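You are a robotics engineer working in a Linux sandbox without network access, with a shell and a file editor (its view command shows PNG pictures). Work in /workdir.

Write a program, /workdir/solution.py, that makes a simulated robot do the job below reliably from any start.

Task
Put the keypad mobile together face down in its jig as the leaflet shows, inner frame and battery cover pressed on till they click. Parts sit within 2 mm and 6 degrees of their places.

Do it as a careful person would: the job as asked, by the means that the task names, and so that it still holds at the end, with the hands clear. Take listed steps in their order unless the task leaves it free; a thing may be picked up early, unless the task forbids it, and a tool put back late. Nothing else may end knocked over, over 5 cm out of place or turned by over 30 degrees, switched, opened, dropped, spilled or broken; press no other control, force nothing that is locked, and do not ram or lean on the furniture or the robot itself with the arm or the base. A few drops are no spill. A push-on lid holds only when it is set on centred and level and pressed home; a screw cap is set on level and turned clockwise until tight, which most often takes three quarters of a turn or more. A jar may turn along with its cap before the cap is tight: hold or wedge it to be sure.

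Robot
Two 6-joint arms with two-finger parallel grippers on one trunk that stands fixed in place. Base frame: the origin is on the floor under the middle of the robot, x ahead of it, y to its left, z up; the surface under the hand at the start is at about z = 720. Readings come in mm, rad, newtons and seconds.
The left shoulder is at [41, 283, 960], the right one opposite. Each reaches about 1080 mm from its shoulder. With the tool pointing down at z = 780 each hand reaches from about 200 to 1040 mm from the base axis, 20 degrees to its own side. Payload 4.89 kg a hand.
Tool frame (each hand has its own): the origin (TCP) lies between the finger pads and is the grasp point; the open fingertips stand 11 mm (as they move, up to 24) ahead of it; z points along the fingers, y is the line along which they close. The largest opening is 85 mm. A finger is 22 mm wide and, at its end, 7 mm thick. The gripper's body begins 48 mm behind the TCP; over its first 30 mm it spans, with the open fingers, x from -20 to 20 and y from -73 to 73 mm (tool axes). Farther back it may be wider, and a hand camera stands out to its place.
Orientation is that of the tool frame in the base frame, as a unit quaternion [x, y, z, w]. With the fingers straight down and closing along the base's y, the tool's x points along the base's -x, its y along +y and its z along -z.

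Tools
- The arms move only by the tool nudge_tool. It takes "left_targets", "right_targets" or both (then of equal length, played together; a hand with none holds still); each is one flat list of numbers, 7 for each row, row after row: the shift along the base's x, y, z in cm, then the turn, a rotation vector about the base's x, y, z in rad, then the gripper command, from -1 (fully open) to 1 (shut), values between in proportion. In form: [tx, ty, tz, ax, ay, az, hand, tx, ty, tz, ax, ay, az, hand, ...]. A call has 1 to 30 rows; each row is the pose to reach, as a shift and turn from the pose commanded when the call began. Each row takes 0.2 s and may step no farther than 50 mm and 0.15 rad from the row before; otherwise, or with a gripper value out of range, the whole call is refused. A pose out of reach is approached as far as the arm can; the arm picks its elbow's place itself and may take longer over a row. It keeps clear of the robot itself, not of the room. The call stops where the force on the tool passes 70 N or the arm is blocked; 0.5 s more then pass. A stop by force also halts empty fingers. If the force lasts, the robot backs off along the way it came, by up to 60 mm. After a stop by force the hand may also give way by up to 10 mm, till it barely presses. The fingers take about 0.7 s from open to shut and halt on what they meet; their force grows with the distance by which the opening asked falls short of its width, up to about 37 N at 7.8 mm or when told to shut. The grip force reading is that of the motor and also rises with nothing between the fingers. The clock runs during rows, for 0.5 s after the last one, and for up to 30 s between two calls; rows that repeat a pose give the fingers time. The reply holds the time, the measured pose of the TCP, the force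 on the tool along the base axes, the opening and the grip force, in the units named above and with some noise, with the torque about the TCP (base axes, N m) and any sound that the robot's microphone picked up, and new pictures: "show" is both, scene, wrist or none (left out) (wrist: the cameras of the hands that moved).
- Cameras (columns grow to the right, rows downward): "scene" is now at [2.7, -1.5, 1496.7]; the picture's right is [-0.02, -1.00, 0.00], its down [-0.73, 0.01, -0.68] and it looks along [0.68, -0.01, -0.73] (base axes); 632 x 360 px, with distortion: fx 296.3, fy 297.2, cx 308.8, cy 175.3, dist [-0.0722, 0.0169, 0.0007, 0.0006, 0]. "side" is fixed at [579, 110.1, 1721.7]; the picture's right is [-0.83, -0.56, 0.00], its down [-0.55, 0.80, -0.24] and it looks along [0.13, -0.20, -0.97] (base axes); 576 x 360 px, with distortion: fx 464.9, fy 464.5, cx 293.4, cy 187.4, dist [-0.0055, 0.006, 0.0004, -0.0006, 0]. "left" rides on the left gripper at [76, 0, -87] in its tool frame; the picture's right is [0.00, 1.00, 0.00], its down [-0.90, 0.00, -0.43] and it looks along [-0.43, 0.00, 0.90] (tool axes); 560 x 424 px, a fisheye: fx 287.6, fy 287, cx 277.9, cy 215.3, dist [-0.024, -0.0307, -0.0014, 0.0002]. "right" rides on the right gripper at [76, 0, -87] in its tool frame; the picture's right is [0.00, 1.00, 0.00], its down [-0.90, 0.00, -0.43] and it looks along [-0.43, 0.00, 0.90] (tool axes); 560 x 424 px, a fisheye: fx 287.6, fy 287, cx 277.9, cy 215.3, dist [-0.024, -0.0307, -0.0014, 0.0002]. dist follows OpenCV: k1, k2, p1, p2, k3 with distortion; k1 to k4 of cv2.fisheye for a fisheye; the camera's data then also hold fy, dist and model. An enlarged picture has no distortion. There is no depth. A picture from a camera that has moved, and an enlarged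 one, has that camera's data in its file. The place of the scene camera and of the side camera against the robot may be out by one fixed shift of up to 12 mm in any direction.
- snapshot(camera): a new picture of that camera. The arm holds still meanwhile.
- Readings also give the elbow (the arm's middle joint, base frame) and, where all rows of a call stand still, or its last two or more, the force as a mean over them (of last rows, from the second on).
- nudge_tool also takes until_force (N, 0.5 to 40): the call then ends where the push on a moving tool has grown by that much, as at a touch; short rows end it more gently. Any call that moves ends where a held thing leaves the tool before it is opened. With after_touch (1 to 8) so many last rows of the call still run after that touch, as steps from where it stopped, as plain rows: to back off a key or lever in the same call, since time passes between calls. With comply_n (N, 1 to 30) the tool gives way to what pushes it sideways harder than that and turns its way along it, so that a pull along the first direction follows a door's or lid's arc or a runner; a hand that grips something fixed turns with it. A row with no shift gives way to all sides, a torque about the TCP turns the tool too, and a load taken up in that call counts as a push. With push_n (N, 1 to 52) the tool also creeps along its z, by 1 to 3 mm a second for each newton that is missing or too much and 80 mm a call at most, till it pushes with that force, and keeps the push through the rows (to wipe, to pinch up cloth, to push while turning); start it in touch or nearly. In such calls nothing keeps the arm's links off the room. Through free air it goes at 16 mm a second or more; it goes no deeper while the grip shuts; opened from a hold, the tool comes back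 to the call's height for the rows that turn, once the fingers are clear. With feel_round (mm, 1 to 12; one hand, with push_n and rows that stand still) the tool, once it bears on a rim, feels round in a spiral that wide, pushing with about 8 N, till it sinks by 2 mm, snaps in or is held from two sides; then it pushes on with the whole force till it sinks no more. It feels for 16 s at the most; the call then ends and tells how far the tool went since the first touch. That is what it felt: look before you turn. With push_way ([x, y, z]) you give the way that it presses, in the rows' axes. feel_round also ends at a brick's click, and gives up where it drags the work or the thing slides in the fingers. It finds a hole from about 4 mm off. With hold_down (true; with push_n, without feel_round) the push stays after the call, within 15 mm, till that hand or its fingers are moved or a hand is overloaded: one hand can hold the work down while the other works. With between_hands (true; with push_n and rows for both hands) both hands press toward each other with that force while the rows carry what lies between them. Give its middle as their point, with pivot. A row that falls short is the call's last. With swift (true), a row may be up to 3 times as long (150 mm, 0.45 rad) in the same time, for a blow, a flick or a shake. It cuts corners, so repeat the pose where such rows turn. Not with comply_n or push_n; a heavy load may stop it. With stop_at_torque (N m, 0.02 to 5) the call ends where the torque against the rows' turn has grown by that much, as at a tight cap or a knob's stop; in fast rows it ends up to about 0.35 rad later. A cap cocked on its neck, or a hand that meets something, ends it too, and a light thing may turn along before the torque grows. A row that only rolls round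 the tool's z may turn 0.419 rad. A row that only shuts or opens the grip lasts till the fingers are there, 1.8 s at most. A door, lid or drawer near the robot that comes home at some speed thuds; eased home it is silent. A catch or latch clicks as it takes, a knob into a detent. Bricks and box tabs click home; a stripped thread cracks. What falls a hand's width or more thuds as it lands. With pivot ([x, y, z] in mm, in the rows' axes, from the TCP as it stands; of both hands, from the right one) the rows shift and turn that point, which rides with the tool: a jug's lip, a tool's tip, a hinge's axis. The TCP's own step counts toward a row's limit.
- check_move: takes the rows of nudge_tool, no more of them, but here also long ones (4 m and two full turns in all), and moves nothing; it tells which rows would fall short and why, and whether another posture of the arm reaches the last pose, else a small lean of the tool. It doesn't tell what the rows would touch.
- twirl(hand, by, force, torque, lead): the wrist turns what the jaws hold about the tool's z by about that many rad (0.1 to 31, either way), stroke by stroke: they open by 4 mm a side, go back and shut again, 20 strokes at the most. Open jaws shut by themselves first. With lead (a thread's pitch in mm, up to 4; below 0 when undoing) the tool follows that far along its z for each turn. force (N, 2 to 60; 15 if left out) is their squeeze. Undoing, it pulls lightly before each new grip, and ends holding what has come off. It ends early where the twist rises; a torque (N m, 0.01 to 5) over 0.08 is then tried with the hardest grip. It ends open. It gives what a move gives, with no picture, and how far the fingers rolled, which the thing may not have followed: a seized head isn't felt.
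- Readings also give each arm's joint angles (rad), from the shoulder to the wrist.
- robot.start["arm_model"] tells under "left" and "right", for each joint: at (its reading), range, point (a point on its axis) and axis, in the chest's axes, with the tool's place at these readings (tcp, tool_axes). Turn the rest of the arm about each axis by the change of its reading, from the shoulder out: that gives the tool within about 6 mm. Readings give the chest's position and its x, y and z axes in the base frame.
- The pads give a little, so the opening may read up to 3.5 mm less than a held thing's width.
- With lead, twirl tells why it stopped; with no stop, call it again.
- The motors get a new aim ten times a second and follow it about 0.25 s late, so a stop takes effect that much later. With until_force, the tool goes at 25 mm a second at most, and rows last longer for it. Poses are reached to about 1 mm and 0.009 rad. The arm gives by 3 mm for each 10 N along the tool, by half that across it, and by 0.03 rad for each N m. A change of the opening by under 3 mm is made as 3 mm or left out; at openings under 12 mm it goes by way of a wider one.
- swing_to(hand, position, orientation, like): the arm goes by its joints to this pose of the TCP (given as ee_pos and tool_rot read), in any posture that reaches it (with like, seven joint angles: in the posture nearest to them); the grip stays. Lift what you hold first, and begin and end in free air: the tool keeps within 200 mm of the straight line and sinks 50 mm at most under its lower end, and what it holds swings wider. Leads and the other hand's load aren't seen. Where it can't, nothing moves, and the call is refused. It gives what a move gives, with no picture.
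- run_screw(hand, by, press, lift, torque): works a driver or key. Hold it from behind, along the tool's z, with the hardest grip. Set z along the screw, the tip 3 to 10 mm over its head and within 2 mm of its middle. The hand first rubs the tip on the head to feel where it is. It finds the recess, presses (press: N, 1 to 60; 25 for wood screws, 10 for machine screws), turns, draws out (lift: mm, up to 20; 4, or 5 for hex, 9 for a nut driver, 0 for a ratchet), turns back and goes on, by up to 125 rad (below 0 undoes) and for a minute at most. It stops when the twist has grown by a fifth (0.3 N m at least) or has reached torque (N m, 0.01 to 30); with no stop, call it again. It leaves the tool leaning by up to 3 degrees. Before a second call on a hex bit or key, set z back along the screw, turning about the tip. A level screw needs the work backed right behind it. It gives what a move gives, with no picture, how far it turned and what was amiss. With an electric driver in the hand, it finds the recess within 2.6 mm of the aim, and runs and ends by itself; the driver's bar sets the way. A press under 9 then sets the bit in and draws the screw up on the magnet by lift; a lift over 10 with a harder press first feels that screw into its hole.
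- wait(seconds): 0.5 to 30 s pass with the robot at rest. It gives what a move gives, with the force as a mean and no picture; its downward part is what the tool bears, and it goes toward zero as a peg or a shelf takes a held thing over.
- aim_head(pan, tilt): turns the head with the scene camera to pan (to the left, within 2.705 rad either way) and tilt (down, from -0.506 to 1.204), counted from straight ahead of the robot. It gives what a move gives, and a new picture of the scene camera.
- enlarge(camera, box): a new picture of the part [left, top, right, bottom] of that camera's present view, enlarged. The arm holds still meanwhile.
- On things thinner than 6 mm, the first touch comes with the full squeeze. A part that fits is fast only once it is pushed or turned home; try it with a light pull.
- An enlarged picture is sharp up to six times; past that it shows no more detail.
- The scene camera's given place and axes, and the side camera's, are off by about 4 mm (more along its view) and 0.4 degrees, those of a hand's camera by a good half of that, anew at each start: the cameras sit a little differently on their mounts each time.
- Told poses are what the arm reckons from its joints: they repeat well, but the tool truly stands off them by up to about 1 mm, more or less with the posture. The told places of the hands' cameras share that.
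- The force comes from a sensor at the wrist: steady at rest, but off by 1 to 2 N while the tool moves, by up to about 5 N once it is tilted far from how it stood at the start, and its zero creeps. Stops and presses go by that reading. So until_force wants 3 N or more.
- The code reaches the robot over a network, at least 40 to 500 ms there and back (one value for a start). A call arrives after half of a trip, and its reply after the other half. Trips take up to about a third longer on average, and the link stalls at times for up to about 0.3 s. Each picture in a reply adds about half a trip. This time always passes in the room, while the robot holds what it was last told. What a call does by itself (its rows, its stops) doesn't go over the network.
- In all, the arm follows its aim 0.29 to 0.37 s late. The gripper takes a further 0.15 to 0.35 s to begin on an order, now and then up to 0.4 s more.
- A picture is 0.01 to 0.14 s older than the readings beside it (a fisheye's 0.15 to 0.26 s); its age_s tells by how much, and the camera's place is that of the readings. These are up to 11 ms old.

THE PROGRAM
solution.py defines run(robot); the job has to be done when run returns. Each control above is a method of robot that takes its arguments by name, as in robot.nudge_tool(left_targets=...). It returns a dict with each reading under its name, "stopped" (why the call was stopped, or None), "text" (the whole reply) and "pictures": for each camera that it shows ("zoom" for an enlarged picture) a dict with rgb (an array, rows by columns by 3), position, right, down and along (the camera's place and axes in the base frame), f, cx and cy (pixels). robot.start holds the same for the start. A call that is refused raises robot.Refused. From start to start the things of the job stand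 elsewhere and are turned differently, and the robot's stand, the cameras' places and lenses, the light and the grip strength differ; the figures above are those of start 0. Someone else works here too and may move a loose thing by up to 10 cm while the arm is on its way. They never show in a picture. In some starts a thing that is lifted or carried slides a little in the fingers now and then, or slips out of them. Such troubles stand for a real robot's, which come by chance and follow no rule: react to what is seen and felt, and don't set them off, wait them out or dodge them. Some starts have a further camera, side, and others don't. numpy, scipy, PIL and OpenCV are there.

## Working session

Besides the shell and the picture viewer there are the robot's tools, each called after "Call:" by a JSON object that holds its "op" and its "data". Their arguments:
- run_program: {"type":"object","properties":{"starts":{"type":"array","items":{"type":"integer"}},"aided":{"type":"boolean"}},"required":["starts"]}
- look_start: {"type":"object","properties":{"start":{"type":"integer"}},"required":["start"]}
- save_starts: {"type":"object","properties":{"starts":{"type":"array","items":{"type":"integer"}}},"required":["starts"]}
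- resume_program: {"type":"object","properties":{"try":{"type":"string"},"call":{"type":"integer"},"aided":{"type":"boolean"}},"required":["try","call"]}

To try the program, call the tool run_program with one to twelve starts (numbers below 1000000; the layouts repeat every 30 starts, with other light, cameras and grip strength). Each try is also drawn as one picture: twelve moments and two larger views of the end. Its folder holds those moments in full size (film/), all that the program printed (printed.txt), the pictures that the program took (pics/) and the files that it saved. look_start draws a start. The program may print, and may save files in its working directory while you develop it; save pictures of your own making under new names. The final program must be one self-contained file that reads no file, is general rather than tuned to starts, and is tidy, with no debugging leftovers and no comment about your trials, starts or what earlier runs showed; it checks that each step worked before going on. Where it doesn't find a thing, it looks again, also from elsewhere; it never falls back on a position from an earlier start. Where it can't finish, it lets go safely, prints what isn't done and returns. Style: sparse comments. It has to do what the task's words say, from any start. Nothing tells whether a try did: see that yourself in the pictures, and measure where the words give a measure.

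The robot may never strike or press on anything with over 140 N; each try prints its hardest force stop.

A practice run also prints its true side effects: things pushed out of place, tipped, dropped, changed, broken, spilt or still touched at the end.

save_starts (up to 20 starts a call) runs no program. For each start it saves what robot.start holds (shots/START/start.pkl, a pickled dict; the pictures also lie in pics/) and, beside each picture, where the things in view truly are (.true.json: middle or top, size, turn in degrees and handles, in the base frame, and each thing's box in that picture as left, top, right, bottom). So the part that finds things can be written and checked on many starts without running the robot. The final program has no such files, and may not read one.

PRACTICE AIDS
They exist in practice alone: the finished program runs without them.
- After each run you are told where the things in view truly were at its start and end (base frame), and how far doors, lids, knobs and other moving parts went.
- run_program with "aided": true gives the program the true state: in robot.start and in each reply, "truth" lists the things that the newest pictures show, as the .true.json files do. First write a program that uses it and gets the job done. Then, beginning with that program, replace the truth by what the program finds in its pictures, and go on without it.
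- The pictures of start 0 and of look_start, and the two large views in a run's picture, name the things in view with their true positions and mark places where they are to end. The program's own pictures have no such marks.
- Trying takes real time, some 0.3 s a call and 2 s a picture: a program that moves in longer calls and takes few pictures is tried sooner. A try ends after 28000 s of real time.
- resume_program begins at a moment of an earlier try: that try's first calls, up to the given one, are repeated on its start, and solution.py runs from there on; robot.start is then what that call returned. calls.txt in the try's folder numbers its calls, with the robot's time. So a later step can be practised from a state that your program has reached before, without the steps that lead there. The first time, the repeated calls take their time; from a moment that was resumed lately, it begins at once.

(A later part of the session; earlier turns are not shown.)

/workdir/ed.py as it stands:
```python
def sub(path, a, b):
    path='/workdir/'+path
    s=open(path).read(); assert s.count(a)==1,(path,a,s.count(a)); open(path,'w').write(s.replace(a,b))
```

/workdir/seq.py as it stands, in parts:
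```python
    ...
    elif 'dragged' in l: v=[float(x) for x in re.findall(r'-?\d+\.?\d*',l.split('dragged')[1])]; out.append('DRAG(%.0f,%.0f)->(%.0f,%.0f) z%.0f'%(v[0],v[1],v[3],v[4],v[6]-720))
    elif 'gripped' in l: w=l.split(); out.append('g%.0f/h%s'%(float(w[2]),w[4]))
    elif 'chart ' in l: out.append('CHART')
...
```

Call:
{"op": "run_program", "data": {"starts": [70,71,72,73,74,75,76,77,78,79,90,91]}}

```text
start 70: the program ran to its end; ended at 937 s after 381 calls; force stops 0; side effects: none; picture: runs/063_start70/film.png
truly, at the start (base frame, mm): blue front shell middle [799.0, 239.0, 725.0], turned -98.0 degrees; red earpiece middle [767.0, -16.0, 722.0], turned 44.0 degrees; silver charging socket middle [871.0, -121.0, 722.0], turned -97.0 degrees; white display middle [859.0, -179.0, 722.0], turned -70.0 degrees; grey keypad middle [693.0, 198.0, 723.0], turned 164.0 degrees; green main board middle [968.0, 75.0, 730.0], turned -85.0 degrees; yellow torch lamp middle [751.0, -85.0, 723.0], turned 167.0 degrees; black phone camera middle [922.0, -180.0, 723.0], turned -86.0 degrees; gold vibration motor middle [794.0, -194.0, 723.0], turned -179.0 degrees; orange ringer middle [659.0, -142.0, 723.0], turned -18.0 degrees; keypad mobile battery middle [986.0, -45.0, 723.0], turned 85.0 degrees; grey inner frame middle [673.0, 14.0, 725.0], turned 89.0 degrees; blue battery cover middle [646.0, 313.0, 724.0], turned 3.0 degrees; brown mailer right inner wall middle [722.0, 417.0, 721.0], turned to 0.0 degrees (shut 90.0, open 0.0); return label middle [873.0, 355.0, 795.0], turned -90.0 degrees; brown mailer right wall top middle [722.0, 449.0, 721.0], turned to 0.0 degrees (shut 90.0, open 0.0)
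truly, at the end (base frame, mm): blue front shell middle [840.0, 19.0, 741.0], turned -90.0 degrees; red earpiece middle [767.0, -16.0, 722.0], turned 44.0 degrees; silver charging socket middle [871.0, -121.0, 722.0], turned -97.0 degrees; white display middle [859.0, -179.0, 722.0], turned -70.0 degrees; grey keypad middle [693.0, 198.0, 723.0], turned 164.0 degrees; green main board middle [812.0, 209.0, 722.0], turned -90.0 degrees; yellow torch lamp middle [751.0, -85.0, 723.0], turned 167.0 degrees; black phone camera middle [922.0, -180.0, 723.0], turned -86.0 degrees; gold vibration motor middle [794.0, -194.0, 723.0], turned -179.0 degrees; orange ringer middle [659.0, -142.0, 723.0], turned -18.0 degrees; keypad mobile battery middle [986.0, -45.0, 723.0], turned 85.0 degrees; grey inner frame middle [680.0, 40.0, 725.0], turned -90.0 degrees; blue battery cover middle [795.0, 100.0, 737.0], turned -59.0 degrees; main board rest middle [968.0, 75.0, 724.0], turned -85.0 degrees; keypad mobile leaflet middle [1152.0, -13.0, 853.0], turned -92.0 degrees; return label middle [873.0, 355.0, 795.0], turned -90.0 degrees
truly, parts that move: brown mailer right inner wall turns from 90 (shut) to 0 (open) degrees: 0 at the start, 0 to 0 on the way, 0 at the end; brown mailer right wall top turns from 90 (shut) to 0 (open) degrees: 0 at the start, 0 to 0 on the way, 0 at the end; brown mailer right front ear turns from 90 (shut) to 0 (open) degrees: -0 at the start, -0 to -0 on the way, -0 at the end; brown mailer front wall turns from 90 (shut) to 0 (open) degrees: 0 at the start, 0 to 0 on the way, 0 at the end; brown mailer left front ear turns from 90 (shut) to 0 (open) degrees: -0 at the start, -0 to -0 on the way, -0 at the end
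Trying again, as the front shell was dropped (test).
Trying again, as the front shell is not seen between the fingers.
Trying again, as the front shell slipped out of the fingers.
RECOVERED front shell 203
Trying again, as the main board was dropped (test).
Trying again, as the fingers are held up beside the main board.
RECOVERED main board 297
Trying again, as the inner frame was dropped (test).
RECOVERED inner frame 352
Trying again, as the battery cover was dropped (test).
Stopped the test is over
real 1852s cpu 163s

start 71: the program ran to its end; ended at 1062 s after 381 calls; force stops 0; side effects: none; picture: runs/063_start71/film.png
truly, at the start (base frame, mm): blue front shell middle [645.0, -280.0, 725.0], turned -8.0 degrees; red earpiece middle [748.0, 30.0, 722.0], turned -151.0 degrees; silver charging socket middle [572.0, 166.0, 722.0], turned -131.0 degrees; white display middle [769.0, 159.0, 722.0], turned 96.0 degrees; grey keypad middle [813.0, 76.0, 723.0], turned -113.0 degrees; green main board middle [894.0, -19.0, 730.0], turned -93.0 degrees; yellow torch lamp middle [626.0, -187.0, 723.0], turned -52.0 degrees; black phone camera middle [739.0, -31.0, 723.0], turned 140.0 degrees; gold vibration motor middle [839.0, -251.0, 723.0], turned 61.0 degrees; orange ringer middle [862.0, -117.0, 723.0], turned -81.0 degrees; keypad mobile battery middle [856.0, -179.0, 723.0], turned -125.0 degrees; grey inner frame middle [597.0, -57.0, 725.0], turned -78.0 degrees; blue battery cover middle [647.0, 118.0, 724.0], turned -78.0 degrees; return label middle [823.0, 255.0, 795.0], turned -90.0 degrees; brown mailer right inner wall middle [672.0, 317.0, 721.0], turned to 0.0 degrees (shut 90.0, open 0.0); brown mailer right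 wall top middle [672.0, 349.0, 721.0], turned to 0.0 degrees (shut 90.0, open 0.0)
truly, at the end (base frame, mm): blue front shell middle [790.0, -80.0, 741.0], turned -90.0 degrees; red earpiece middle [748.0, 30.0, 722.0], turned -151.0 degrees; silver charging socket middle [572.0, 166.0, 722.0], turned -131.0 degrees; white display middle [769.0, 159.0, 722.0], turned 96.0 degrees; grey keypad middle [812.0, 76.0, 723.0], turned -112.0 degrees; green main board middle [890.0, 110.0, 722.0], turned -91.0 degrees; yellow torch lamp middle [626.0, -187.0, 723.0], turned -52.0 degrees; black phone camera middle [739.0, -31.0, 723.0], turned 140.0 degrees; gold vibration motor middle [839.0, -251.0, 723.0], turned 61.0 degrees; orange ringer middle [862.0, -117.0, 723.0], turned -81.0 degrees; keypad mobile battery middle [856.0, -179.0, 723.0], turned -125.0 degrees; grey inner frame middle [597.0, -57.0, 725.0], turned -78.0 degrees; blue battery cover middle [647.0, 118.0, 724.0], turned -78.0 degrees; label feeder middle [866.0, 255.0, 757.0], turned -90.0 degrees; main board rest middle [898.0, -19.0, 724.0], turned -97.0 degrees; return label middle [823.0, 255.0, 795.0], turned -90.0 degrees
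truly, parts that move: brown mailer right inner wall turns from 90 (shut) to 0 (open) degrees: 0 at the start, 0 to 0 on the way, 0 at the end; brown mailer right wall top turns from 90 (shut) to 0 (open) degrees: 0 at the start, 0 to 0 on the way, 0 at the end; brown mailer right lid wing turns from 90 (shut) to 0 (open) degrees: 0 at the start, 0 to 0 on the way, 0 at the end; brown mailer front wall turns from 90 (shut) to 0 (open) degrees: 0 at the start, 0 to 0 on the way, 0 at the end; brown mailer left front ear turns from 90 (shut) to 0 (open) degrees: -0 at the start, -0 to -0 on the way, -0 at the end; brown mailer right front ear turns from 90 (shut) to 0 (open) degrees: -0 at the start, -0 to -0 on the way, -0 at the end
Trying again, as the front shell was dropped (test).
Trying again, as the fingers missed the front shell.
RECOVERED front shell 125
Trying again, as the main board was dropped (test).
Trying again, as the fingers are held up beside the main board.
Trying again, as the fingers are held up beside the main board.
Trying again, as the fingers are held up beside the main board.
Trying again, as the fingers missed the main board.
Trying again, as the fingers missed the main board.
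Trying again, as the fingers missed the main board.
Trying again, as the fingers missed the main board.
Trying again, as the fingers missed the main board.
Stopped the test is over
real 2219s cpu 247s

start 72: the program ran to its end; ended at 983 s after 381 calls; force stops 0; side effects: none; picture: runs/063_start72/film.png
truly, at the start (base frame, mm): blue front shell middle [810.0, -251.0, 725.0], turned 153.0 degrees; red earpiece middle [877.0, 210.0, 722.0], turned -14.0 degrees; silver charging socket middle [832.0, 75.0, 722.0], turned 90.0 degrees; white display middle [822.0, 133.0, 722.0], turned 108.0 degrees; grey keypad middle [786.0, 24.0, 723.0], turned 12.0 degrees; green main board middle [992.0, 73.0, 730.0], turned -85.0 degrees; yellow torch lamp middle [945.0, -224.0, 723.0], turned 120.0 degrees; black phone camera middle [860.0, -157.0, 723.0], turned -25.0 degrees; orange ringer middle [796.0, -33.0, 723.0], turned 146.0 degrees; keypad mobile battery middle [919.0, -134.0, 723.0], turned 32.0 degrees; grey inner frame middle [706.0, 183.0, 725.0], turned 68.0 degrees; blue battery cover middle [699.0, -72.0, 724.0], turned -7.0 degrees
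truly, at the end (base frame, mm): blue front shell middle [890.0, 19.0, 741.0], turned -90.0 degrees; red earpiece middle [877.0, 210.0, 722.0], turned -14.0 degrees; silver charging socket middle [832.0, 75.0, 722.0], turned 90.0 degrees; white display middle [822.0, 133.0, 722.0], turned 108.0 degrees; grey keypad middle [786.0, 24.0, 723.0], turned 12.0 degrees; green main board middle [721.0, -190.0, 722.0], turned -89.0 degrees; yellow torch lamp middle [945.0, -224.0, 723.0], turned 120.0 degrees; black phone camera middle [866.0, -248.0, 723.0], turned -32.0 degrees; orange ringer middle [796.0, -33.0, 723.0], turned 146.0 degrees; keypad mobile battery middle [922.0, -142.0, 723.0], turned 35.0 degrees; grey inner frame middle [726.0, 165.0, 725.0], turned 91.0 degrees; blue battery cover middle [699.0, -72.0, 724.0], turned -7.0 degrees; brown mailer right inner wall middle [772.0, 417.0, 721.0], turned to 0.0 degrees (shut 90.0, open 0.0); return label middle [923.0, 355.0, 795.0], turned -90.0 degrees; main board rest middle [994.0, 74.0, 724.0], turned -85.0 degrees; brown mailer right wall top middle [772.0, 449.0, 721.0], turned to 0.0 degrees (shut 90.0, open 0.0)
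truly, parts that move: brown mailer right inner wall turns from 90 (shut) to 0 (open) degrees: 0 at the start, 0 to 0 on the way, 0 at the end; brown mailer right wall top turns from 90 (shut) to 0 (open) degrees: 0 at the start, 0 to 0 on the way, 0 at the end; brown mailer right front ear turns from 90 (shut) to 0 (open) degrees: -0 at the start, -0 to -0 on the way, -0 at the end; brown mailer front wall turns from 90 (shut) to 0 (open) degrees: 0 at the start, 0 to 0 on the way, 0 at the end; brown mailer right outer wall turns from 90 (shut) to 0 (open) degrees: -0 at the start, -0 to -0 on the way, -0 at the end
Trying again, as the front shell was dropped (test).
Trying again, as the fingers are held up beside the front shell.
Trying again, as the fingers are held up beside the front shell.
Trying again, as the fingers are held up beside the front shell.
Trying again, as the fingers are held up beside the front shell.
RECOVERED front shell 222
Trying again, as the main board was dropped (test).
Trying again, as the fingers are held up beside the main board.
Trying again, as the fingers are held up beside the main board.
Trying again, as the fingers missed the main board.
RECOVERED main board 341
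Trying again, as the inner frame was dropped (test).
Stopped the test is over
real 2029s cpu 210s

start 73: the program ran to its end; ended at 1015 s after 381 calls; force stops 0; side effects: none; picture: runs/063_start73/film.png
truly, at the start (base frame, mm): blue front shell middle [763.0, 21.0, 725.0], turned -146.0 degrees; red earpiece middle [766.0, 106.0, 722.0], turned -14.0 degrees; silver charging socket middle [811.0, -125.0, 722.0], turned -144.0 degrees; white display middle [933.0, 164.0, 722.0], turned -89.0 degrees; grey keypad middle [1000.0, -117.0, 723.0], turned 27.0 degrees; green main board middle [997.0, 54.0, 730.0], turned -95.0 degrees; yellow torch lamp middle [812.0, -81.0, 723.0], turned -110.0 degrees; black phone camera middle [638.0, 17.0, 723.0], turned 37.0 degrees; gold vibration motor middle [1007.0, -265.0, 723.0], turned 175.0 degrees; orange ringer middle [888.0, -98.0, 723.0], turned 132.0 degrees; keypad mobile battery middle [892.0, -164.0, 723.0], turned -30.0 degrees; grey inner frame middle [701.0, -181.0, 725.0], turned 140.0 degrees; blue battery cover middle [772.0, 191.0, 724.0], turned 150.0 degrees; brown mailer right front ear middle [687.0, 490.0, 721.0], turned to -0.0 degrees (shut 90.0, open 0.0); brown mailer right inner wall middle [772.0, 417.0, 721.0], turned to 0.0 degrees (shut 90.0, open 0.0); brown mailer right wall top middle [772.0, 449.0, 721.0], turned to 0.0 degrees (shut 90.0, open 0.0)
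truly, at the end (base frame, mm): blue front shell middle [881.0, 17.0, 743.0], turned -99.0 degrees; red earpiece middle [766.0, 106.0, 722.0], turned -14.0 degrees; silver charging socket middle [811.0, -125.0, 722.0], turned -144.0 degrees; white display middle [928.0, 211.0, 722.0], turned -71.0 degrees; grey keypad middle [1000.0, -117.0, 723.0], turned 27.0 degrees; green main board middle [751.0, 12.0, 722.0], turned -90.0 degrees; yellow torch lamp middle [812.0, -82.0, 723.0], turned -110.0 degrees; black phone camera middle [638.0, 17.0, 723.0], turned 37.0 degrees; gold vibration motor middle [1007.0, -265.0, 723.0], turned 175.0 degrees; orange ringer middle [888.0, -98.0, 723.0], turned 132.0 degrees; keypad mobile battery middle [892.0, -164.0, 723.0], turned -30.0 degrees; grey inner frame middle [700.0, -139.0, 725.0], turned -90.0 degrees; blue battery cover middle [903.0, 146.0, 733.0], turned 128.0 degrees; main board rest middle [997.0, 55.0, 724.0], turned -94.0 degrees; return label middle [923.0, 355.0, 795.0], turned -90.0 degrees; label feeder middle [966.0, 355.0, 757.0], turned -90.0 degrees
truly, parts that move: brown mailer right front ear turns from 90 (shut) to 0 (open) degrees: -0 at the start, -0 to -0 on the way, -0 at the end; brown mailer right inner wall turns from 90 (shut) to 0 (open) degrees: 0 at the start, 0 to 0 on the way, 0 at the end; brown mailer right wall top turns from 90 (shut) to 0 (open) degrees: 0 at the start, 0 to 0 on the way, 0 at the end; brown mailer front wall turns from 90 (shut) to 0 (open) degrees: 0 at the start, 0 to 0 on the way, 0 at the end
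Trying again, as the front shell was dropped (test).
Trying again, as the fingers missed the front shell.
RECOVERED front shell 134
Trying again, as the main board was dropped (test).
Trying again, as the fingers are held up beside the main board.
RECOVERED main board 228
Trying again, as the inner frame was dropped (test).
RECOVERED inner frame 282
Trying again, as the battery cover was dropped (test).
Trying again, as the fingers are held up beside the battery cover.
Trying again, as the fingers are held up beside the battery cover.
Stopped the test is over
real 2054s cpu 233s

start 74: the program ran to its end; ended at 984 s after 382 calls; force stops 0; side effects: none; picture: runs/063_start74/film.png
truly, at the start (base frame, mm): blue front shell middle [568.0, 58.0, 725.0], turned 63.0 degrees; red earpiece middle [754.0, -87.0, 722.0], turned 146.0 degrees; silver charging socket middle [701.0, 401.0, 722.0], turned 18.0 degrees; white display middle [891.0, 266.0, 722.0], turned 94.0 degrees; grey keypad middle [725.0, 277.0, 723.0], turned 83.0 degrees; green main board middle [861.0, 163.0, 730.0], turned -53.0 degrees; yellow torch lamp middle [718.0, -8.0, 723.0], turned 176.0 degrees; black phone camera middle [675.0, 54.0, 723.0], turned 59.0 degrees; gold vibration motor middle [805.0, -67.0, 723.0], turned -150.0 degrees; orange ringer middle [671.0, -50.0, 723.0], turned 65.0 degrees; keypad mobile battery middle [866.0, -29.0, 723.0], turned -140.0 degrees; grey inner frame middle [644.0, -114.0, 725.0], turned 2.0 degrees; blue battery cover middle [570.0, 281.0, 724.0], turned -96.0 degrees; return label middle [773.0, 455.0, 795.0], turned -90.0 degrees; brown mailer right inner wall middle [622.0, 517.0, 721.0], turned to 0.0 degrees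 (shut 90.0, open 0.0); brown mailer right wall top middle [622.0, 549.0, 721.0], turned to 0.0 degrees (shut 90.0, open 0.0)
truly, at the end (base frame, mm): blue front shell middle [740.0, 120.0, 741.0], turned -90.0 degrees; red earpiece middle [754.0, -87.0, 722.0], turned 146.0 degrees; silver charging socket middle [701.0, 401.0, 722.0], turned 18.0 degrees; white display middle [891.0, 266.0, 722.0], turned 94.0 degrees; grey keypad middle [725.0, 277.0, 723.0], turned 83.0 degrees; green main board middle [827.0, 268.0, 722.0], turned -91.0 degrees; yellow torch lamp middle [718.0, -8.0, 723.0], turned 176.0 degrees; black phone camera middle [675.0, 54.0, 723.0], turned 59.0 degrees; gold vibration motor middle [805.0, -67.0, 723.0], turned -150.0 degrees; orange ringer middle [671.0, -50.0, 723.0], turned 65.0 degrees; keypad mobile battery middle [866.0, -29.0, 723.0], turned -140.0 degrees; grey inner frame middle [644.0, -114.0, 725.0], turned 2.0 degrees; blue battery cover middle [570.0, 281.0, 724.0], turned -96.0 degrees; main board rest middle [862.0, 163.0, 724.0], turned -53.0 degrees; label feeder middle [816.0, 455.0, 757.0], turned -90.0 degrees; return label middle [773.0, 455.0, 795.0], turned -90.0 degrees
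truly, parts that move: brown mailer right inner wall turns from 90 (shut) to 0 (open) degrees: 0 at the start, 0 to 0 on the way, 0 at the end; brown mailer right wall top turns from 90 (shut) to 0 (open) degrees: 0 at the start, 0 to 0 on the way, 0 at the end; brown mailer right front ear turns from 90 (shut) to 0 (open) degrees: -0 at the start, -0 to -0 on the way, -0 at the end
Trying again, as the front shell was dropped (test).
RECOVERED front shell 114
Trying again, as the main board was dropped (test).
Trying again, as the fingers are held up beside the main board.
Trying again, as the fingers missed the main board.
Trying again, as the fingers missed the main board.
Trying again, as the fingers missed the main board.
Trying again, as the fingers missed the main board.
Trying again, as the fingers missed the main board.
Trying again, as the fingers missed the main board.
Stopped the test is over
real 2117s cpu 303s

start 75: the program ran to its end; ended at 1118 s after 382 calls; force stops 0; side effects: none; picture: runs/063_start75/film.png
truly, at the start (base frame, mm): blue front shell middle [713.0, -133.0, 725.0], turned 69.0 degrees; red earpiece middle [722.0, 221.0, 722.0], turned 90.0 degrees; silver charging socket middle [643.0, -19.0, 722.0], turned -50.0 degrees; white display middle [932.0, 162.0, 722.0], turned 4.0 degrees; grey keypad middle [842.0, 187.0, 723.0], turned 109.0 degrees; green main board middle [924.0, -40.0, 730.0], turned -91.0 degrees; yellow torch lamp middle [637.0, 80.0, 723.0], turned -88.0 degrees; black phone camera middle [987.0, -181.0, 723.0], turned -137.0 degrees; gold vibration motor middle [921.0, 61.0, 723.0], turned -123.0 degrees; orange ringer middle [936.0, -164.0, 723.0], turned -69.0 degrees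; keypad mobile battery middle [890.0, -278.0, 723.0], turned 55.0 degrees; grey inner frame middle [722.0, -278.0, 725.0], turned 6.0 degrees; blue battery cover middle [639.0, 258.0, 724.0], turned 68.0 degrees; brown mailer right inner wall middle [722.0, 367.0, 721.0], turned to 0.0 degrees (shut 90.0, open 0.0); brown mailer right front ear middle [637.0, 440.0, 721.0], turned to -0.0 degrees (shut 90.0, open 0.0); brown mailer right wall top middle [722.0, 399.0, 721.0], turned to 0.0 degrees (shut 90.0, open 0.0)
truly, at the end (base frame, mm): blue front shell middle [840.0, -30.0, 741.0], turned -90.0 degrees; red earpiece middle [722.0, 221.0, 722.0], turned 90.0 degrees; silver charging socket middle [643.0, -19.0, 722.0], turned -50.0 degrees; white display middle [932.0, 162.0, 722.0], turned 4.0 degrees; grey keypad middle [842.0, 187.0, 723.0], turned 109.0 degrees; green main board middle [700.0, -100.0, 722.0], turned -91.0 degrees; yellow torch lamp middle [637.0, 80.0, 723.0], turned -88.0 degrees; gold vibration motor middle [921.0, 61.0, 723.0], turned -123.0 degrees; orange ringer middle [950.0, -167.0, 723.0], turned -46.0 degrees; keypad mobile battery middle [890.0, -278.0, 723.0], turned 55.0 degrees; grey inner frame middle [797.0, -118.0, 735.0], turned -59.0 degrees; blue battery cover middle [639.0, 258.0, 724.0], turned 68.0 degrees; main board rest middle [933.0, -42.0, 724.0], turned -86.0 degrees; keypad mobile leaflet middle [1147.0, -95.0, 853.0], turned -86.0 degrees; return label middle [873.0, 305.0, 795.0], turned -90.0 degrees
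truly, parts that move: brown mailer right inner wall turns from 90 (shut) to 0 (open) degrees: 0 at the start, 0 to 0 on the way, 0 at the end; brown mailer right front ear turns from 90 (shut) to 0 (open) degrees: -0 at the start, -0 to -0 on the way, -0 at the end; brown mailer right wall top turns from 90 (shut) to 0 (open) degrees: 0 at the start, 0 to 0 on the way, 0 at the end; brown mailer front wall turns from 90 (shut) to 0 (open) degrees: 0 at the start, 0 to 0 on the way, 0 at the end; brown mailer left front ear turns from 90 (shut) to 0 (open) degrees: -0 at the start, -0 to -0 on the way, -0 at the end
Trying again, as the front shell was dropped (test).
RECOVERED front shell 115
Trying again, as the main board was dropped (test).
Trying again, as the fingers are held up beside the main board.
Trying again, as the fingers missed the main board.
Trying again, as the fingers missed the main board.
Trying again, as the fingers missed the main board.
Trying again, as the fingers missed the main board.
Trying again, as the fingers missed the main board.
RECOVERED main board 340
Trying again, as the inner frame was dropped (test).
Stopped the test is over
real 2174s cpu 305s

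start 76: the program ran to its end; ended at 988 s after 387 calls; force stops 0; side effects: kp frame is still touched; picture: runs/063_start76/film.png
truly, at the start (base frame, mm): blue front shell middle [507.0, 76.0, 725.0], turned -96.0 degrees; red earpiece middle [576.0, 90.0, 722.0], turned -118.0 degrees; silver charging socket middle [565.0, -3.0, 722.0], turned -146.0 degrees; white display middle [809.0, 89.0, 722.0], turned 146.0 degrees; grey keypad middle [747.0, 267.0, 723.0], turned 127.0 degrees; green main board middle [823.0, 234.0, 730.0], turned -82.0 degrees; yellow torch lamp middle [887.0, 139.0, 723.0], turned -44.0 degrees; black phone camera middle [655.0, 271.0, 723.0], turned 133.0 degrees; gold vibration motor middle [660.0, 46.0, 723.0], turned 173.0 degrees; orange ringer middle [777.0, -5.0, 723.0], turned -29.0 degrees; keypad mobile battery middle [771.0, -75.0, 723.0], turned -7.0 degrees; grey inner frame middle [608.0, -73.0, 725.0], turned 16.0 degrees; blue battery cover middle [657.0, 369.0, 724.0], turned 150.0 degrees; return label middle [773.0, 455.0, 795.0], turned -90.0 degrees; brown mailer right inner wall middle [622.0, 517.0, 721.0], turned to 0.0 degrees (shut 90.0, open 0.0); brown mailer right wall top middle [622.0, 549.0, 721.0], turned to 0.0 degrees (shut 90.0, open 0.0)
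truly, at the end (base frame, mm): blue front shell middle [740.0, 120.0, 741.0], turned -90.0 degrees; red earpiece middle [576.0, 90.0, 722.0], turned -118.0 degrees; silver charging socket middle [565.0, -3.0, 722.0], turned -146.0 degrees; white display middle [810.0, 89.0, 722.0], turned 145.0 degrees; grey keypad middle [743.0, 280.0, 723.0], turned 168.0 degrees; green main board middle [821.0, 233.0, 730.0], turned -81.0 degrees; yellow torch lamp middle [887.0, 139.0, 723.0], turned -44.0 degrees; black phone camera middle [655.0, 271.0, 723.0], turned 133.0 degrees; gold vibration motor middle [660.0, 46.0, 723.0], turned 173.0 degrees; orange ringer middle [784.0, -7.0, 723.0], turned -28.0 degrees; keypad mobile battery middle [771.0, -75.0, 723.0], turned -7.0 degrees; grey inner frame middle [590.0, 191.0, 725.0], turned -91.0 degrees; blue battery cover middle [657.0, 369.0, 724.0], turned 150.0 degrees; return label middle [773.0, 455.0, 795.0], turned -90.0 degrees; brown mailer right front ear middle [537.0, 590.0, 721.0], turned to -0.0 degrees (shut 90.0, open 0.0); brown mailer right inner wall middle [622.0, 517.0, 721.0], turned to 0.0 degrees (shut 90.0, open 0.0)
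truly, parts that move: brown mailer right inner wall turns from 90 (shut) to 0 (open) degrees: 0 at the start, 0 to 0 on the way, 0 at the end; brown mailer right wall top turns from 90 (shut) to 0 (open) degrees: 0 at the start, 0 to 0 on the way, 0 at the end; brown mailer right front ear turns from 90 (shut) to 0 (open) degrees: -0 at the start, -0 to -0 on the way, -0 at the end
Trying again, as the front shell was dropped (test).
Trying again, as the fingers missed the front shell.
Trying again, as the front shell is not where it was.
RECOVERED front shell 173
Trying again, as the main board was dropped (test).
Trying again, as the fingers are held up beside the main board.
Trying again, as the fingers are held up beside the main board.
Trying again, as the fingers are held up beside the main board.
RECOVERED main board 304
Trying again, as the inner frame was dropped (test).
Trying again, as the fingers are held up beside the inner frame.
Stopped the test is over
real 2040s cpu 256s

start 77: the program ran to its end; ended at 930 s after 381 calls; force stops 0; side effects: none; picture: runs/063_start77/film.png
truly, at the start (base frame, mm): blue front shell middle [697.0, -74.0, 725.0], turned -67.0 degrees; red earpiece middle [962.0, 301.0, 722.0], turned 19.0 degrees; silver charging socket middle [607.0, 315.0, 722.0], turned 143.0 degrees; white display middle [665.0, 207.0, 722.0], turned 59.0 degrees; grey keypad middle [677.0, 110.0, 723.0], turned 15.0 degrees; green main board middle [874.0, 153.0, 730.0], turned -87.0 degrees; yellow torch lamp middle [548.0, 104.0, 723.0], turned -62.0 degrees; black phone camera middle [966.0, 5.0, 723.0], turned 25.0 degrees; gold vibration motor middle [872.0, 28.0, 723.0], turned 49.0 degrees; orange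 ringer middle [719.0, 30.0, 723.0], turned -57.0 degrees; keypad mobile battery middle [803.0, -22.0, 723.0], turned 16.0 degrees; grey inner frame middle [574.0, -90.0, 725.0], turned 105.0 degrees; blue battery cover middle [705.0, 328.0, 724.0], turned -171.0 degrees; return label middle [823.0, 455.0, 795.0], turned -90.0 degrees; brown mailer right inner wall middle [672.0, 517.0, 721.0], turned to 0.0 degrees (shut 90.0, open 0.0); brown mailer right wall top middle [672.0, 549.0, 721.0], turned to 0.0 degrees (shut 90.0, open 0.0)
truly, at the end (base frame, mm): blue front shell middle [791.0, 119.0, 741.0], turned -90.0 degrees; red earpiece middle [962.0, 301.0, 722.0], turned 19.0 degrees; silver charging socket middle [607.0, 315.0, 722.0], turned 143.0 degrees; white display middle [665.0, 207.0, 722.0], turned 59.0 degrees; grey keypad middle [676.0, 110.0, 723.0], turned 14.0 degrees; green main board middle [872.0, 154.0, 730.0], turned -88.0 degrees; yellow torch lamp middle [548.0, 104.0, 723.0], turned -62.0 degrees; black phone camera middle [966.0, 5.0, 723.0], turned 25.0 degrees; gold vibration motor middle [872.0, 28.0, 723.0], turned 49.0 degrees; orange ringer middle [719.0, 30.0, 723.0], turned -57.0 degrees; keypad mobile battery middle [803.0, -22.0, 723.0], turned 16.0 degrees; grey inner frame middle [601.0, 10.0, 725.0], turned -90.0 degrees; blue battery cover middle [716.0, 298.0, 724.0], turned -90.0 degrees; main board rest middle [879.0, 154.0, 724.0], turned -92.0 degrees; keypad mobile leaflet middle [1091.0, 119.0, 853.0], turned -90.0 degrees; label feeder middle [866.0, 455.0, 757.0], turned -90.0 degrees
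truly, parts that move: brown mailer right inner wall turns from 90 (shut) to 0 (open) degrees: 0 at the start, 0 to 0 on the way, 0 at the end; brown mailer right wall top turns from 90 (shut) to 0 (open) degrees: 0 at the start, 0 to 0 on the way, 0 at the end; brown mailer right front ear turns from 90 (shut) to 0 (open) degrees: -0 at the start, -0 to -0 on the way, -0 at the end; brown mailer front wall turns from 90 (shut) to 0 (open) degrees: 0 at the start, 0 to 0 on the way, 0 at the end
Trying again, as the front shell was dropped (test).
RECOVERED front shell 115
Trying again, as the main board was dropped (test).
Trying again, as the fingers are held up beside the main board.
Trying again, as the fingers missed the main board.
RECOVERED main board 221
Trying again, as the inner frame was dropped (test).
RECOVERED inner frame 277
Trying again, as the battery cover was dropped (test).
Trying again, as the fingers are held up beside the battery cover.
RECOVERED battery cover 365
Stopped the test is over
real 1945s cpu 208s

start 78: the program ran to its end; ended at 905 s after 381 calls; force stops 0; side effects: none; picture: runs/063_start78/film.png
truly, at the start (base frame, mm): blue front shell middle [759.0, -128.0, 725.0], turned -95.0 degrees; red earpiece middle [659.0, 133.0, 722.0], turned 42.0 degrees; silver charging socket middle [889.0, 56.0, 722.0], turned 90.0 degrees; white display middle [935.0, 273.0, 722.0], turned -100.0 degrees; grey keypad middle [785.0, 212.0, 723.0], turned -59.0 degrees; green main board middle [973.0, 84.0, 730.0], turned -92.0 degrees; yellow torch lamp middle [750.0, 25.0, 723.0], turned -44.0 degrees; black phone camera middle [816.0, -80.0, 723.0], turned 163.0 degrees; gold vibration motor middle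 [744.0, 150.0, 723.0], turned -126.0 degrees; orange ringer middle [974.0, -47.0, 723.0], turned 119.0 degrees; keypad mobile battery middle [908.0, -68.0, 723.0], turned 149.0 degrees; grey inner frame middle [634.0, 18.0, 725.0], turned -73.0 degrees; blue battery cover middle [638.0, 313.0, 724.0], turned -110.0 degrees; return label middle [873.0, 405.0, 795.0], turned -90.0 degrees; brown mailer right inner wall middle [722.0, 467.0, 721.0], turned to 0.0 degrees (shut 90.0, open 0.0); brown mailer right wall top middle [722.0, 499.0, 721.0], turned to 0.0 degrees (shut 90.0, open 0.0)
truly, at the end (base frame, mm): blue front shell middle [840.0, 70.0, 741.0], turned -90.0 degrees; red earpiece middle [659.0, 133.0, 722.0], turned 42.0 degrees; silver charging socket middle [890.0, 57.0, 722.0], turned 91.0 degrees; white display middle [935.0, 273.0, 722.0], turned -100.0 degrees; grey keypad middle [784.0, 223.0, 723.0], turned -57.0 degrees; green main board middle [720.0, -122.0, 722.0], turned -90.0 degrees; yellow torch lamp middle [750.0, 25.0, 723.0], turned -44.0 degrees; black phone camera middle [872.0, -48.0, 723.0], turned -110.0 degrees; gold vibration motor middle [740.0, 150.0, 723.0], turned -121.0 degrees; orange ringer middle [974.0, -47.0, 723.0], turned 119.0 degrees; keypad mobile battery middle [926.0, -51.0, 723.0], turned 150.0 degrees; grey inner frame middle [650.0, 32.0, 725.0], turned -90.0 degrees; blue battery cover middle [774.0, 235.0, 727.0], turned -87.0 degrees; return label middle [873.0, 405.0, 795.0], turned -90.0 degrees; label feeder middle [916.0, 405.0, 757.0], turned -90.0 degrees; main board rest middle [973.0, 84.0, 724.0], turned -92.0 degrees
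truly, parts that move: brown mailer right inner wall turns from 90 (shut) to 0 (open) degrees: 0 at the start, 0 to 0 on the way, 0 at the end; brown mailer right wall top turns from 90 (shut) to 0 (open) degrees: 0 at the start, 0 to 0 on the way, 0 at the end; brown mailer right front ear turns from 90 (shut) to 0 (open) degrees: -0 at the start, -0 to -0 on the way, -0 at the end; brown mailer front wall turns from 90 (shut) to 0 (open) degrees: 0 at the start, 0 to 0 on the way, 0 at the end; brown mailer right outer wall turns from 90 (shut) to 0 (open) degrees: -0 at the start, -0 to -0 on the way, -0 at the end
Trying again, as the front shell was dropped (test).
RECOVERED front shell 115
Trying again, as the main board was dropped (test).
Trying again, as the fingers are held up beside the main board.
Trying again, as the fingers are held up beside the main board.
Trying again, as the fingers missed the main board.
RECOVERED main board 224
Trying again, as the inner frame was dropped (test).
Trying again, as the fingers are held up beside the inner frame.
RECOVERED inner frame 317
Trying again, as the battery cover was dropped (test).
Trying again, as the fingers are held up beside the battery cover.
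Stopped the test is over
real 1875s cpu 188s

start 79: the program ran to its end; ended at 1046 s after 382 calls; force stops 0; side effects: none; picture: runs/063_start79/film.png
truly, at the start (base frame, mm): blue front shell middle [747.0, -2.0, 725.0], turned -95.0 degrees; red earpiece middle [654.0, -74.0, 722.0], turned 41.0 degrees; silver charging socket middle [644.0, 142.0, 722.0], turned -40.0 degrees; white display middle [695.0, 129.0, 722.0], turned 35.0 degrees; grey keypad middle [888.0, 222.0, 723.0], turned 97.0 degrees; green main board middle [926.0, 56.0, 730.0], turned -90.0 degrees; yellow torch lamp middle [805.0, -85.0, 723.0], turned 166.0 degrees; black phone camera middle [611.0, -52.0, 723.0], turned -29.0 degrees; gold vibration motor middle [899.0, -233.0, 723.0], turned 154.0 degrees; orange ringer middle [750.0, -180.0, 723.0], turned -118.0 degrees; keypad mobile battery middle [884.0, -148.0, 723.0], turned -20.0 degrees; grey inner frame middle [620.0, 45.0, 725.0], turned 1.0 degrees; blue battery cover middle [690.0, 258.0, 724.0], turned 71.0 degrees; brown mailer right inner wall middle [722.0, 417.0, 721.0], turned to 0.0 degrees (shut 90.0, open 0.0); brown mailer right wall top middle [722.0, 449.0, 721.0], turned to 0.0 degrees (shut 90.0, open 0.0); brown mailer right front ear middle [637.0, 490.0, 721.0], turned to -0.0 degrees (shut 90.0, open 0.0)
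truly, at the end (base frame, mm): blue front shell middle [833.0, 19.0, 743.0], turned -89.0 degrees; red earpiece middle [654.0, -74.0, 722.0], turned 41.0 degrees; silver charging socket middle [644.0, 142.0, 722.0], turned -40.0 degrees; white display middle [695.0, 129.0, 722.0], turned 35.0 degrees; grey keypad middle [888.0, 222.0, 723.0], turned 97.0 degrees; green main board middle [907.0, -14.0, 727.0], turned -91.0 degrees; yellow torch lamp middle [805.0, -85.0, 723.0], turned 166.0 degrees; black phone camera middle [611.0, -52.0, 723.0], turned -29.0 degrees; gold vibration motor middle [899.0, -233.0, 723.0], turned 154.0 degrees; orange ringer middle [750.0, -180.0, 723.0], turned -118.0 degrees; keypad mobile battery middle [884.0, -148.0, 723.0], turned -20.0 degrees; grey inner frame middle [621.0, 15.0, 725.0], turned -6.0 degrees; blue battery cover middle [690.0, 258.0, 724.0], turned 71.0 degrees; main board rest middle [935.0, 5.0, 724.0], turned -88.0 degrees; keypad mobile leaflet middle [1128.0, -6.0, 853.0], turned -100.0 degrees; return label middle [873.0, 355.0, 795.0], turned -90.0 degrees
truly, parts that move: brown mailer right inner wall turns from 90 (shut) to 0 (open) degrees: 0 at the start, 0 to 0 on the way, 0 at the end; brown mailer right wall top turns from 90 (shut) to 0 (open) degrees: 0 at the start, 0 to 0 on the way, 0 at the end; brown mailer right front ear turns from 90 (shut) to 0 (open) degrees: -0 at the start, -0 to -0 on the way, -0 at the end; brown mailer front wall turns from 90 (shut) to 0 (open) degrees: 0 at the start, 0 to 0 on the way, 0 at the end; brown mailer left front ear turns from 90 (shut) to 0 (open) degrees: -0 at the start, -0 to -0 on the way, -0 at the end
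Trying again, as the front shell was dropped (test).
Trying again, as the fingers missed the front shell.
Trying again, as the fingers are held up beside the front shell.
Trying again, as the fingers are held up beside the front shell.
RECOVERED front shell 206
Trying again, as the main board was dropped (test).
Trying again, as the fingers are held up beside the main board.
Trying again, as the fingers are held up beside the main board.
Trying again, as the fingers are held up beside the main board.
Trying again, as the fingers are held up beside the main board.
Trying again, as the fingers are held up beside the main board.
Stopped the test is over
real 2075s cpu 263s

start 90: the program ran to its end; ended at 1013 s after 381 calls; force stops 0; side effects: none; picture: runs/063_start90/film.png
truly, at the start (base frame, mm): blue front shell middle [709.0, -133.0, 725.0], turned 4.0 degrees; red earpiece middle [814.0, 245.0, 722.0], turned -19.0 degrees; silver charging socket middle [533.0, -44.0, 722.0], turned -48.0 degrees; white display middle [928.0, 146.0, 722.0], turned 146.0 degrees; grey keypad middle [911.0, 249.0, 723.0], turned 83.0 degrees; green main board middle [888.0, 41.0, 730.0], turned -82.0 degrees; yellow torch lamp middle [612.0, -190.0, 723.0], turned 129.0 degrees; black phone camera middle [939.0, -180.0, 723.0], turned -93.0 degrees; gold vibration motor middle [936.0, -72.0, 723.0], turned -107.0 degrees; orange ringer middle [827.0, -126.0, 723.0], turned 133.0 degrees; keypad mobile battery middle [787.0, -278.0, 723.0], turned 12.0 degrees; grey inner frame middle [671.0, 188.0, 725.0], turned 8.0 degrees; blue battery cover middle [661.0, 314.0, 724.0], turned -168.0 degrees; return label middle [823.0, 355.0, 795.0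], turned -90.0 degrees; brown mailer right inner wall middle [672.0, 417.0, 721.0], turned to 0.0 degrees (shut 90.0, open 0.0); brown mailer right wall top middle [672.0, 449.0, 721.0], turned to 0.0 degrees (shut 90.0, open 0.0)
truly, at the end (base frame, mm): blue front shell middle [790.0, 19.0, 741.0], turned -90.0 degrees; red earpiece middle [814.0, 245.0, 722.0], turned -19.0 degrees; silver charging socket middle [533.0, -44.0, 722.0], turned -48.0 degrees; white display middle [928.0, 146.0, 722.0], turned 146.0 degrees; grey keypad middle [911.0, 249.0, 723.0], turned 83.0 degrees; green main board middle [728.0, 20.0, 726.0], turned -88.0 degrees; yellow torch lamp middle [612.0, -190.0, 723.0], turned 129.0 degrees; black phone camera middle [939.0, -180.0, 723.0], turned -93.0 degrees; gold vibration motor middle [936.0, -72.0, 723.0], turned -107.0 degrees; orange ringer middle [827.0, -126.0, 723.0], turned 133.0 degrees; keypad mobile battery middle [787.0, -278.0, 723.0], turned 12.0 degrees; grey inner frame middle [680.0, 179.0, 725.0], turned 90.0 degrees; blue battery cover middle [720.0, -170.0, 724.0], turned -90.0 degrees; main board rest middle [888.0, 41.0, 724.0], turned -82.0 degrees; keypad mobile leaflet middle [1098.0, -43.0, 853.0], turned -95.0 degrees; return label middle [823.0, 355.0, 795.0], turned -90.0 degrees
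truly, parts that move: brown mailer right inner wall turns from 90 (shut) to 0 (open) degrees: 0 at the start, 0 to 0 on the way, 0 at the end; brown mailer right wall top turns from 90 (shut) to 0 (open) degrees: 0 at the start, 0 to 0 on the way, 0 at the end; brown mailer right front ear turns from 90 (shut) to 0 (open) degrees: -0 at the start, -0 to -0 on the way, -0 at the end; brown mailer front wall turns from 90 (shut) to 0 (open) degrees: 0 at the start, 0 to 0 on the way, 0 at the end; brown mailer right outer wall turns from 90 (shut) to 0 (open) degrees: -0 at the start, -0 to -0 on the way, -0 at the end
Trying again, as the front shell was dropped (test).
RECOVERED front shell 115
Trying again, as the main board was dropped (test).
RECOVERED main board 175
Trying again, as the fingers are held up beside the inner frame.
Trying again, as the inner frame is not where it was.
Trying again, as the inner frame was dropped (test).
RECOVERED inner frame 268
Trying again, as the battery cover was dropped (test).
Trying again, as the fingers are held up beside the battery cover.
RECOVERED battery cover 354
Trying again, as the main board was dropped (test).
Stopped the test is over
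real 2028s cpu 203s

start 91: the program ran to its end; ended at 1069 s after 382 calls; force stops 0; side effects: none; picture: runs/063_start91/film.png
truly, at the start (base frame, mm): blue front shell middle [693.0, -237.0, 725.0], turned -161.0 degrees; red earpiece middle [638.0, 27.0, 722.0], turned 41.0 degrees; white display middle [733.0, 19.0, 722.0], turned 144.0 degrees; grey keypad middle [913.0, 78.0, 723.0], turned 36.0 degrees; green main board middle [909.0, -84.0, 730.0], turned -79.0 degrees; yellow torch lamp middle [751.0, -328.0, 723.0], turned 57.0 degrees; black phone camera middle [693.0, -97.0, 723.0], turned 68.0 degrees; orange ringer middle [637.0, -73.0, 723.0], turned -70.0 degrees; keypad mobile battery middle [870.0, -201.0, 723.0], turned -106.0 degrees; grey inner frame middle [560.0, -107.0, 725.0], turned -93.0 degrees; blue battery cover middle [723.0, 167.0, 724.0], turned 167.0 degrees; return label middle [823.0, 255.0, 795.0], turned -90.0 degrees; brown mailer right inner wall middle [672.0, 317.0, 721.0], turned to 0.0 degrees (shut 90.0, open 0.0); brown mailer right wall top middle [672.0, 349.0, 721.0], turned to 0.0 degrees (shut 90.0, open 0.0); brown mailer right front ear middle [587.0, 390.0, 721.0], turned to -0.0 degrees (shut 90.0, open 0.0); brown mailer right outer wall middle [672.0, 382.0, 721.0], turned to -0.0 degrees (shut 90.0, open 0.0)
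truly, at the end (base frame, mm): blue front shell middle [790.0, -80.0, 741.0], turned -90.0 degrees; red earpiece middle [638.0, 27.0, 722.0], turned 41.0 degrees; white display middle [733.0, 19.0, 722.0], turned 144.0 degrees; grey keypad middle [913.0, 78.0, 723.0], turned 36.0 degrees; green main board middle [669.0, -210.0, 722.0], turned -90.0 degrees; yellow torch lamp middle [751.0, -328.0, 723.0], turned 57.0 degrees; black phone camera middle [693.0, -97.0, 723.0], turned 68.0 degrees; orange ringer middle [637.0, -73.0, 723.0], turned -70.0 degrees; keypad mobile battery middle [870.0, -201.0, 723.0], turned -106.0 degrees; grey inner frame middle [751.0, -88.0, 739.0], turned -81.0 degrees; blue battery cover middle [723.0, 167.0, 724.0], turned 167.0 degrees; main board rest middle [909.0, -84.0, 724.0], turned -79.0 degrees; keypad mobile leaflet middle [1084.0, -111.0, 853.0], turned -96.0 degrees; return label middle [823.0, 255.0, 795.0], turned -90.0 degrees; label feeder middle [866.0, 255.0, 757.0], turned -90.0 degrees; brown mailer right inner wall middle [672.0, 317.0, 721.0], turned to 0.0 degrees (shut 90.0, open 0.0)
truly, parts that move: brown mailer right inner wall turns from 90 (shut) to 0 (open) degrees: 0 at the start, 0 to 0 on the way, 0 at the end; brown mailer right wall top turns from 90 (shut) to 0 (open) degrees: 0 at the start, 0 to 0 on the way, 0 at the end; brown mailer right front ear turns from 90 (shut) to 0 (open) degrees: -0 at the start, -0 to -0 on the way, -0 at the end; brown mailer right outer wall turns from 90 (shut) to 0 (open) degrees: -0 at the start, -0 to -0 on the way, -0 at the end; brown mailer right lid wing turns from 90 (shut) to 0 (open) degrees: 0 at the start, 0 to 0 on the way, 0 at the end; brown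 mailer right back ear turns from 90 (shut) to 0 (open) degrees: 0 at the start, 0 to 0 on the way, 0 at the end; brown mailer front wall turns from 90 (shut) to 0 (open) degrees: 0 at the start, 0 to 0 on the way, 0 at the end; brown mailer left front ear turns from 90 (shut) to 0 (open) degrees: -0 at the start, -0 to -0 on the way, -0 at the end
Trying again, as the front shell was dropped (test).
Trying again, as the fingers missed the front shell.
Trying again, as the fingers missed the front shell.
RECOVERED front shell 167
Trying again, as the main board was dropped (test).
Trying again, as the fingers are held up beside the main board.
RECOVERED main board 258
Trying again, as the inner frame was dropped (test).
Trying again, as the inner frame is not where it was.
Trying again, as the inner frame is not where it was.
Trying again, as the fingers are held up beside the inner frame.
Stopped the test is over
real 2247s cpu 244s
```

```bash
cd /workdir; python - <<'E'
from ed import sub
sub('seq.py',"    elif 'gripped' in l:","    elif 'shoved' in l: v=[float(x) for x in re.findall(r'-?\\d+\\.?\\d*',l.split('shoved')[1])]; out.append('SHOVE(%.0f,%.0f)->(%.0f,%.0f) z%.1f'%(v[0],v[1],v[3],v[4],v[6]-720))\n    elif 'gripped' in l:")
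E
for s in 70 71 72 73 74 75 76 77 78 79 90 91; do echo "## $s"; python seq.py 063_start$s "main board" | tail -n +2 | cut -c1-200; done
```

```text
## 70
p26lD/l36/s0 g44/h-3.09 DROP f@229 
244 F0(55,26,5) y-94 t12 p120rD/l46/s0 HU SHOVE(-0,148)->(-0,148) z1.3 f@263 
279 F0(67,105,0) y-93 t0 p14lD/l16/s0 g43/h0.21
## 71
p7rD/l4/s0 g44/h-2.45 DROP f@153 
168 F0(60,36,5) y-89 t13 p113rD/l-6/s0 HU SHOVE(1,168)->(1,168) z6.3 f@185 
201 F0(64,47,0) y-90 t0 p121lD/l28/s0 HU p128lD/l-32/s0 HU DRAG(1,140)->(-0,140) z3 f@225 
250 F0(70,157,0) y-89 t0 p34lD/l-16/s0 g42/h0.58 MISS p35lD/l16/s0 g42/h0.69 MISS DRAG(28,29)->(27,28) z3 f@286 
311 F0(96,181,0) y-92 t0 p35rD/l30/s0 g42/h0.56 MISS p39rD/l-30/s0 g42/h0.61 MISS SHOVE(-19,20)->(-20,20) z1.4 f@349 
360 F0(103,189,0) y-91 t0 p38lD/l16/s0 g41/h0.73 MISS p42lD/l16/s0 p42lD/l16/s0
## 72
p50lD/l46/s4 g44/h-4.56 DROP f@245 
260 F0(68,35,0) y-84 t0 p156lD/l-42/s0 HU p164lD/l24/s0 HU SHOVE(-15,147)->(-15,147) z1.3 f@287 
312 F0(63,90,0) y-85 t0 p41lD/l-20/s0 g42/h0.48 MISS p47lD/l20/s0 g43/h0.51
## 73
p93lD/l46/s20 g46/h-2.53 DROP f@153 
168 F0(60,46,5) y-86 t13 p208lD/l-46/s4 HU SHOVE(-0,128)->(0,128) z1.5 f@184 
209 F0(67,105,0) y-92 t0 p33lD/l28/s0 g43/h0.51
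## 74
p4lD/l0/s0 g44/h-2.93 DROP f@133 
147 F0(71,29,5) y-92 t13 p142lD/l10/s0 HU SHOVE(0,148)->(0,148) z1.4 f@164 
190 F0(65,138,0) y-90 t0 p26lD/l16/s0 g42/h0.99 MISS p26lD/l16/s0 p26lD/l16/s0 g42/h0.81 MISS SHOVE(-20,20)->(-20,20) z1.3 f@229 
254 F0(73,143,0) y-92 t0 p32rD/l32/s0 g42/h1.15 MISS p37rD/l-44/s0 p32rD/l-38/s0 g42/h1.08 MISS SHOVE(35,32)->(35,32) z1.4 f@290 
315 F0(78,148,0) y-93 t0 p38lD/l16/s0 g42/h0.86 MISS p38lD/l16/s0 g42/h0.81 MISS SHOVE(-28,1)->(-28,1) z1.7 f@351 
377 F0(87,149,0) y-91 t0 p50lD/l16/s0
## 75
p14rD/l16/s0 g44/h-2.45 DROP f@138 
152 F0(51,-5,11) y-92 t22 p181rD/l-46/s0 HU SHOVE(0,-148)->(0,-148) z1.7 f@168 
194 F0(67,-129,0) y-87 t0 p29rD/l16/s0 g41/h0.62 MISS p30rD/l16/s0 g42/h0.77 MISS SHOVE(-34,-33)->(-34,-33) z1.2 f@224 
249 F0(64,-135,0) y-90 t0 p42rD/l16/s0 g41/h0.94 MISS p42rD/l16/s0 g42/h1.10 MISS SHOVE(-28,-0)->(-28,1) z1.5 f@281 
307 F0(53,-137,0) y-102 t0 p53rD/l16/s0 g41/h0.83 MISS p54rD/l16/s0 p54rD/l16/s0 g43/h-0.14
## 76
p5lD/l0/s0 g44/h-2.62 DROP f@193 
209 F0(52,80,5) y-73 t14 p123lD/l-6/s0 HU SHOVE(0,128)->(0,128) z3.0 f@224 
251 F0(52,200,4) y-88 t11 p99lD/l2/s0 HU p99lD/l-2/s0 HU SHOVE(-28,-1)->(-28,-2) z1.4 f@274 
285 F0(40,199,5) y-87 t5 p31lD/l0/s0 g44/h-3.71
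## 77
p4lD/l0/s0 g44/h-2.78 DROP f@135 
149 F0(47,20,11) y-92 t30 p229lD/l34/s0 HU SHOVE(0,168)->(0,168) z3.2 f@165 
191 F0(59,142,0) y-93 t0 p26lD/l16/s0 g42/h0.70 MISS p26lD/l16/s0 p26lD/l16/s0 g43/h0.63 p17lD/l0/s0
## 78
p66lD/l46/s8 g45/h-4.03 DROP f@137 
152 F0(68,20,4) y-98 t8 p68rD/l36/s0 HU p71rD/l-36/s0 HU SHOVE(13,87)->(13,87) z1.0 f@179 
193 F0(73,65,0) y-96 t0 p23lD/l16/s0 g42/h0.28 MISS p33lD/l18/s0 g43/h0.10
## 79
p13lD/l14/s0 g44/h-2.69 DROP f@226 
241 F0(63,26,8) y-90 t0 p49lD/l-4/s0 HU p59rD/l22/s0 HU DRAG(23,10)->(22,10) z9 f@270 
285 F0(65,27,6) y-90 t14 p165rD/l-6/s0 HU SHOVE(-0,-108)->(-1,-107) z6.1 f@303 
318 F0(69,-52,5) y-91 t11 p146rD/l6/s0 HU p149rD/l-6/s0 HU SHOVE(1,28)->(1,28) z1.0 f@351 
377 F0(68,-34,5) y-91 t11 p170lD/l2/s0
## 90
p5lD/l0/s0 g44/h-3.12 DROP f@142 
157 F0(50,7,15) y-100 t14 p49rD/l16/s0 g44/h-1.48 p14rD/l16/s0 g43/h0.28 DROP f@376
## 91
p6rD/l0/s0 g44/h-2.42 DROP f@191 
207 F0(58,1,4) y-90 t13 p105rD/l2/s0 HU SHOVE(-1,168)->(-0,168) z0.9 f@224 
239 F0(55,159,4) y-90 t4 p10lD/l0/s0 g44/h-2.56
```

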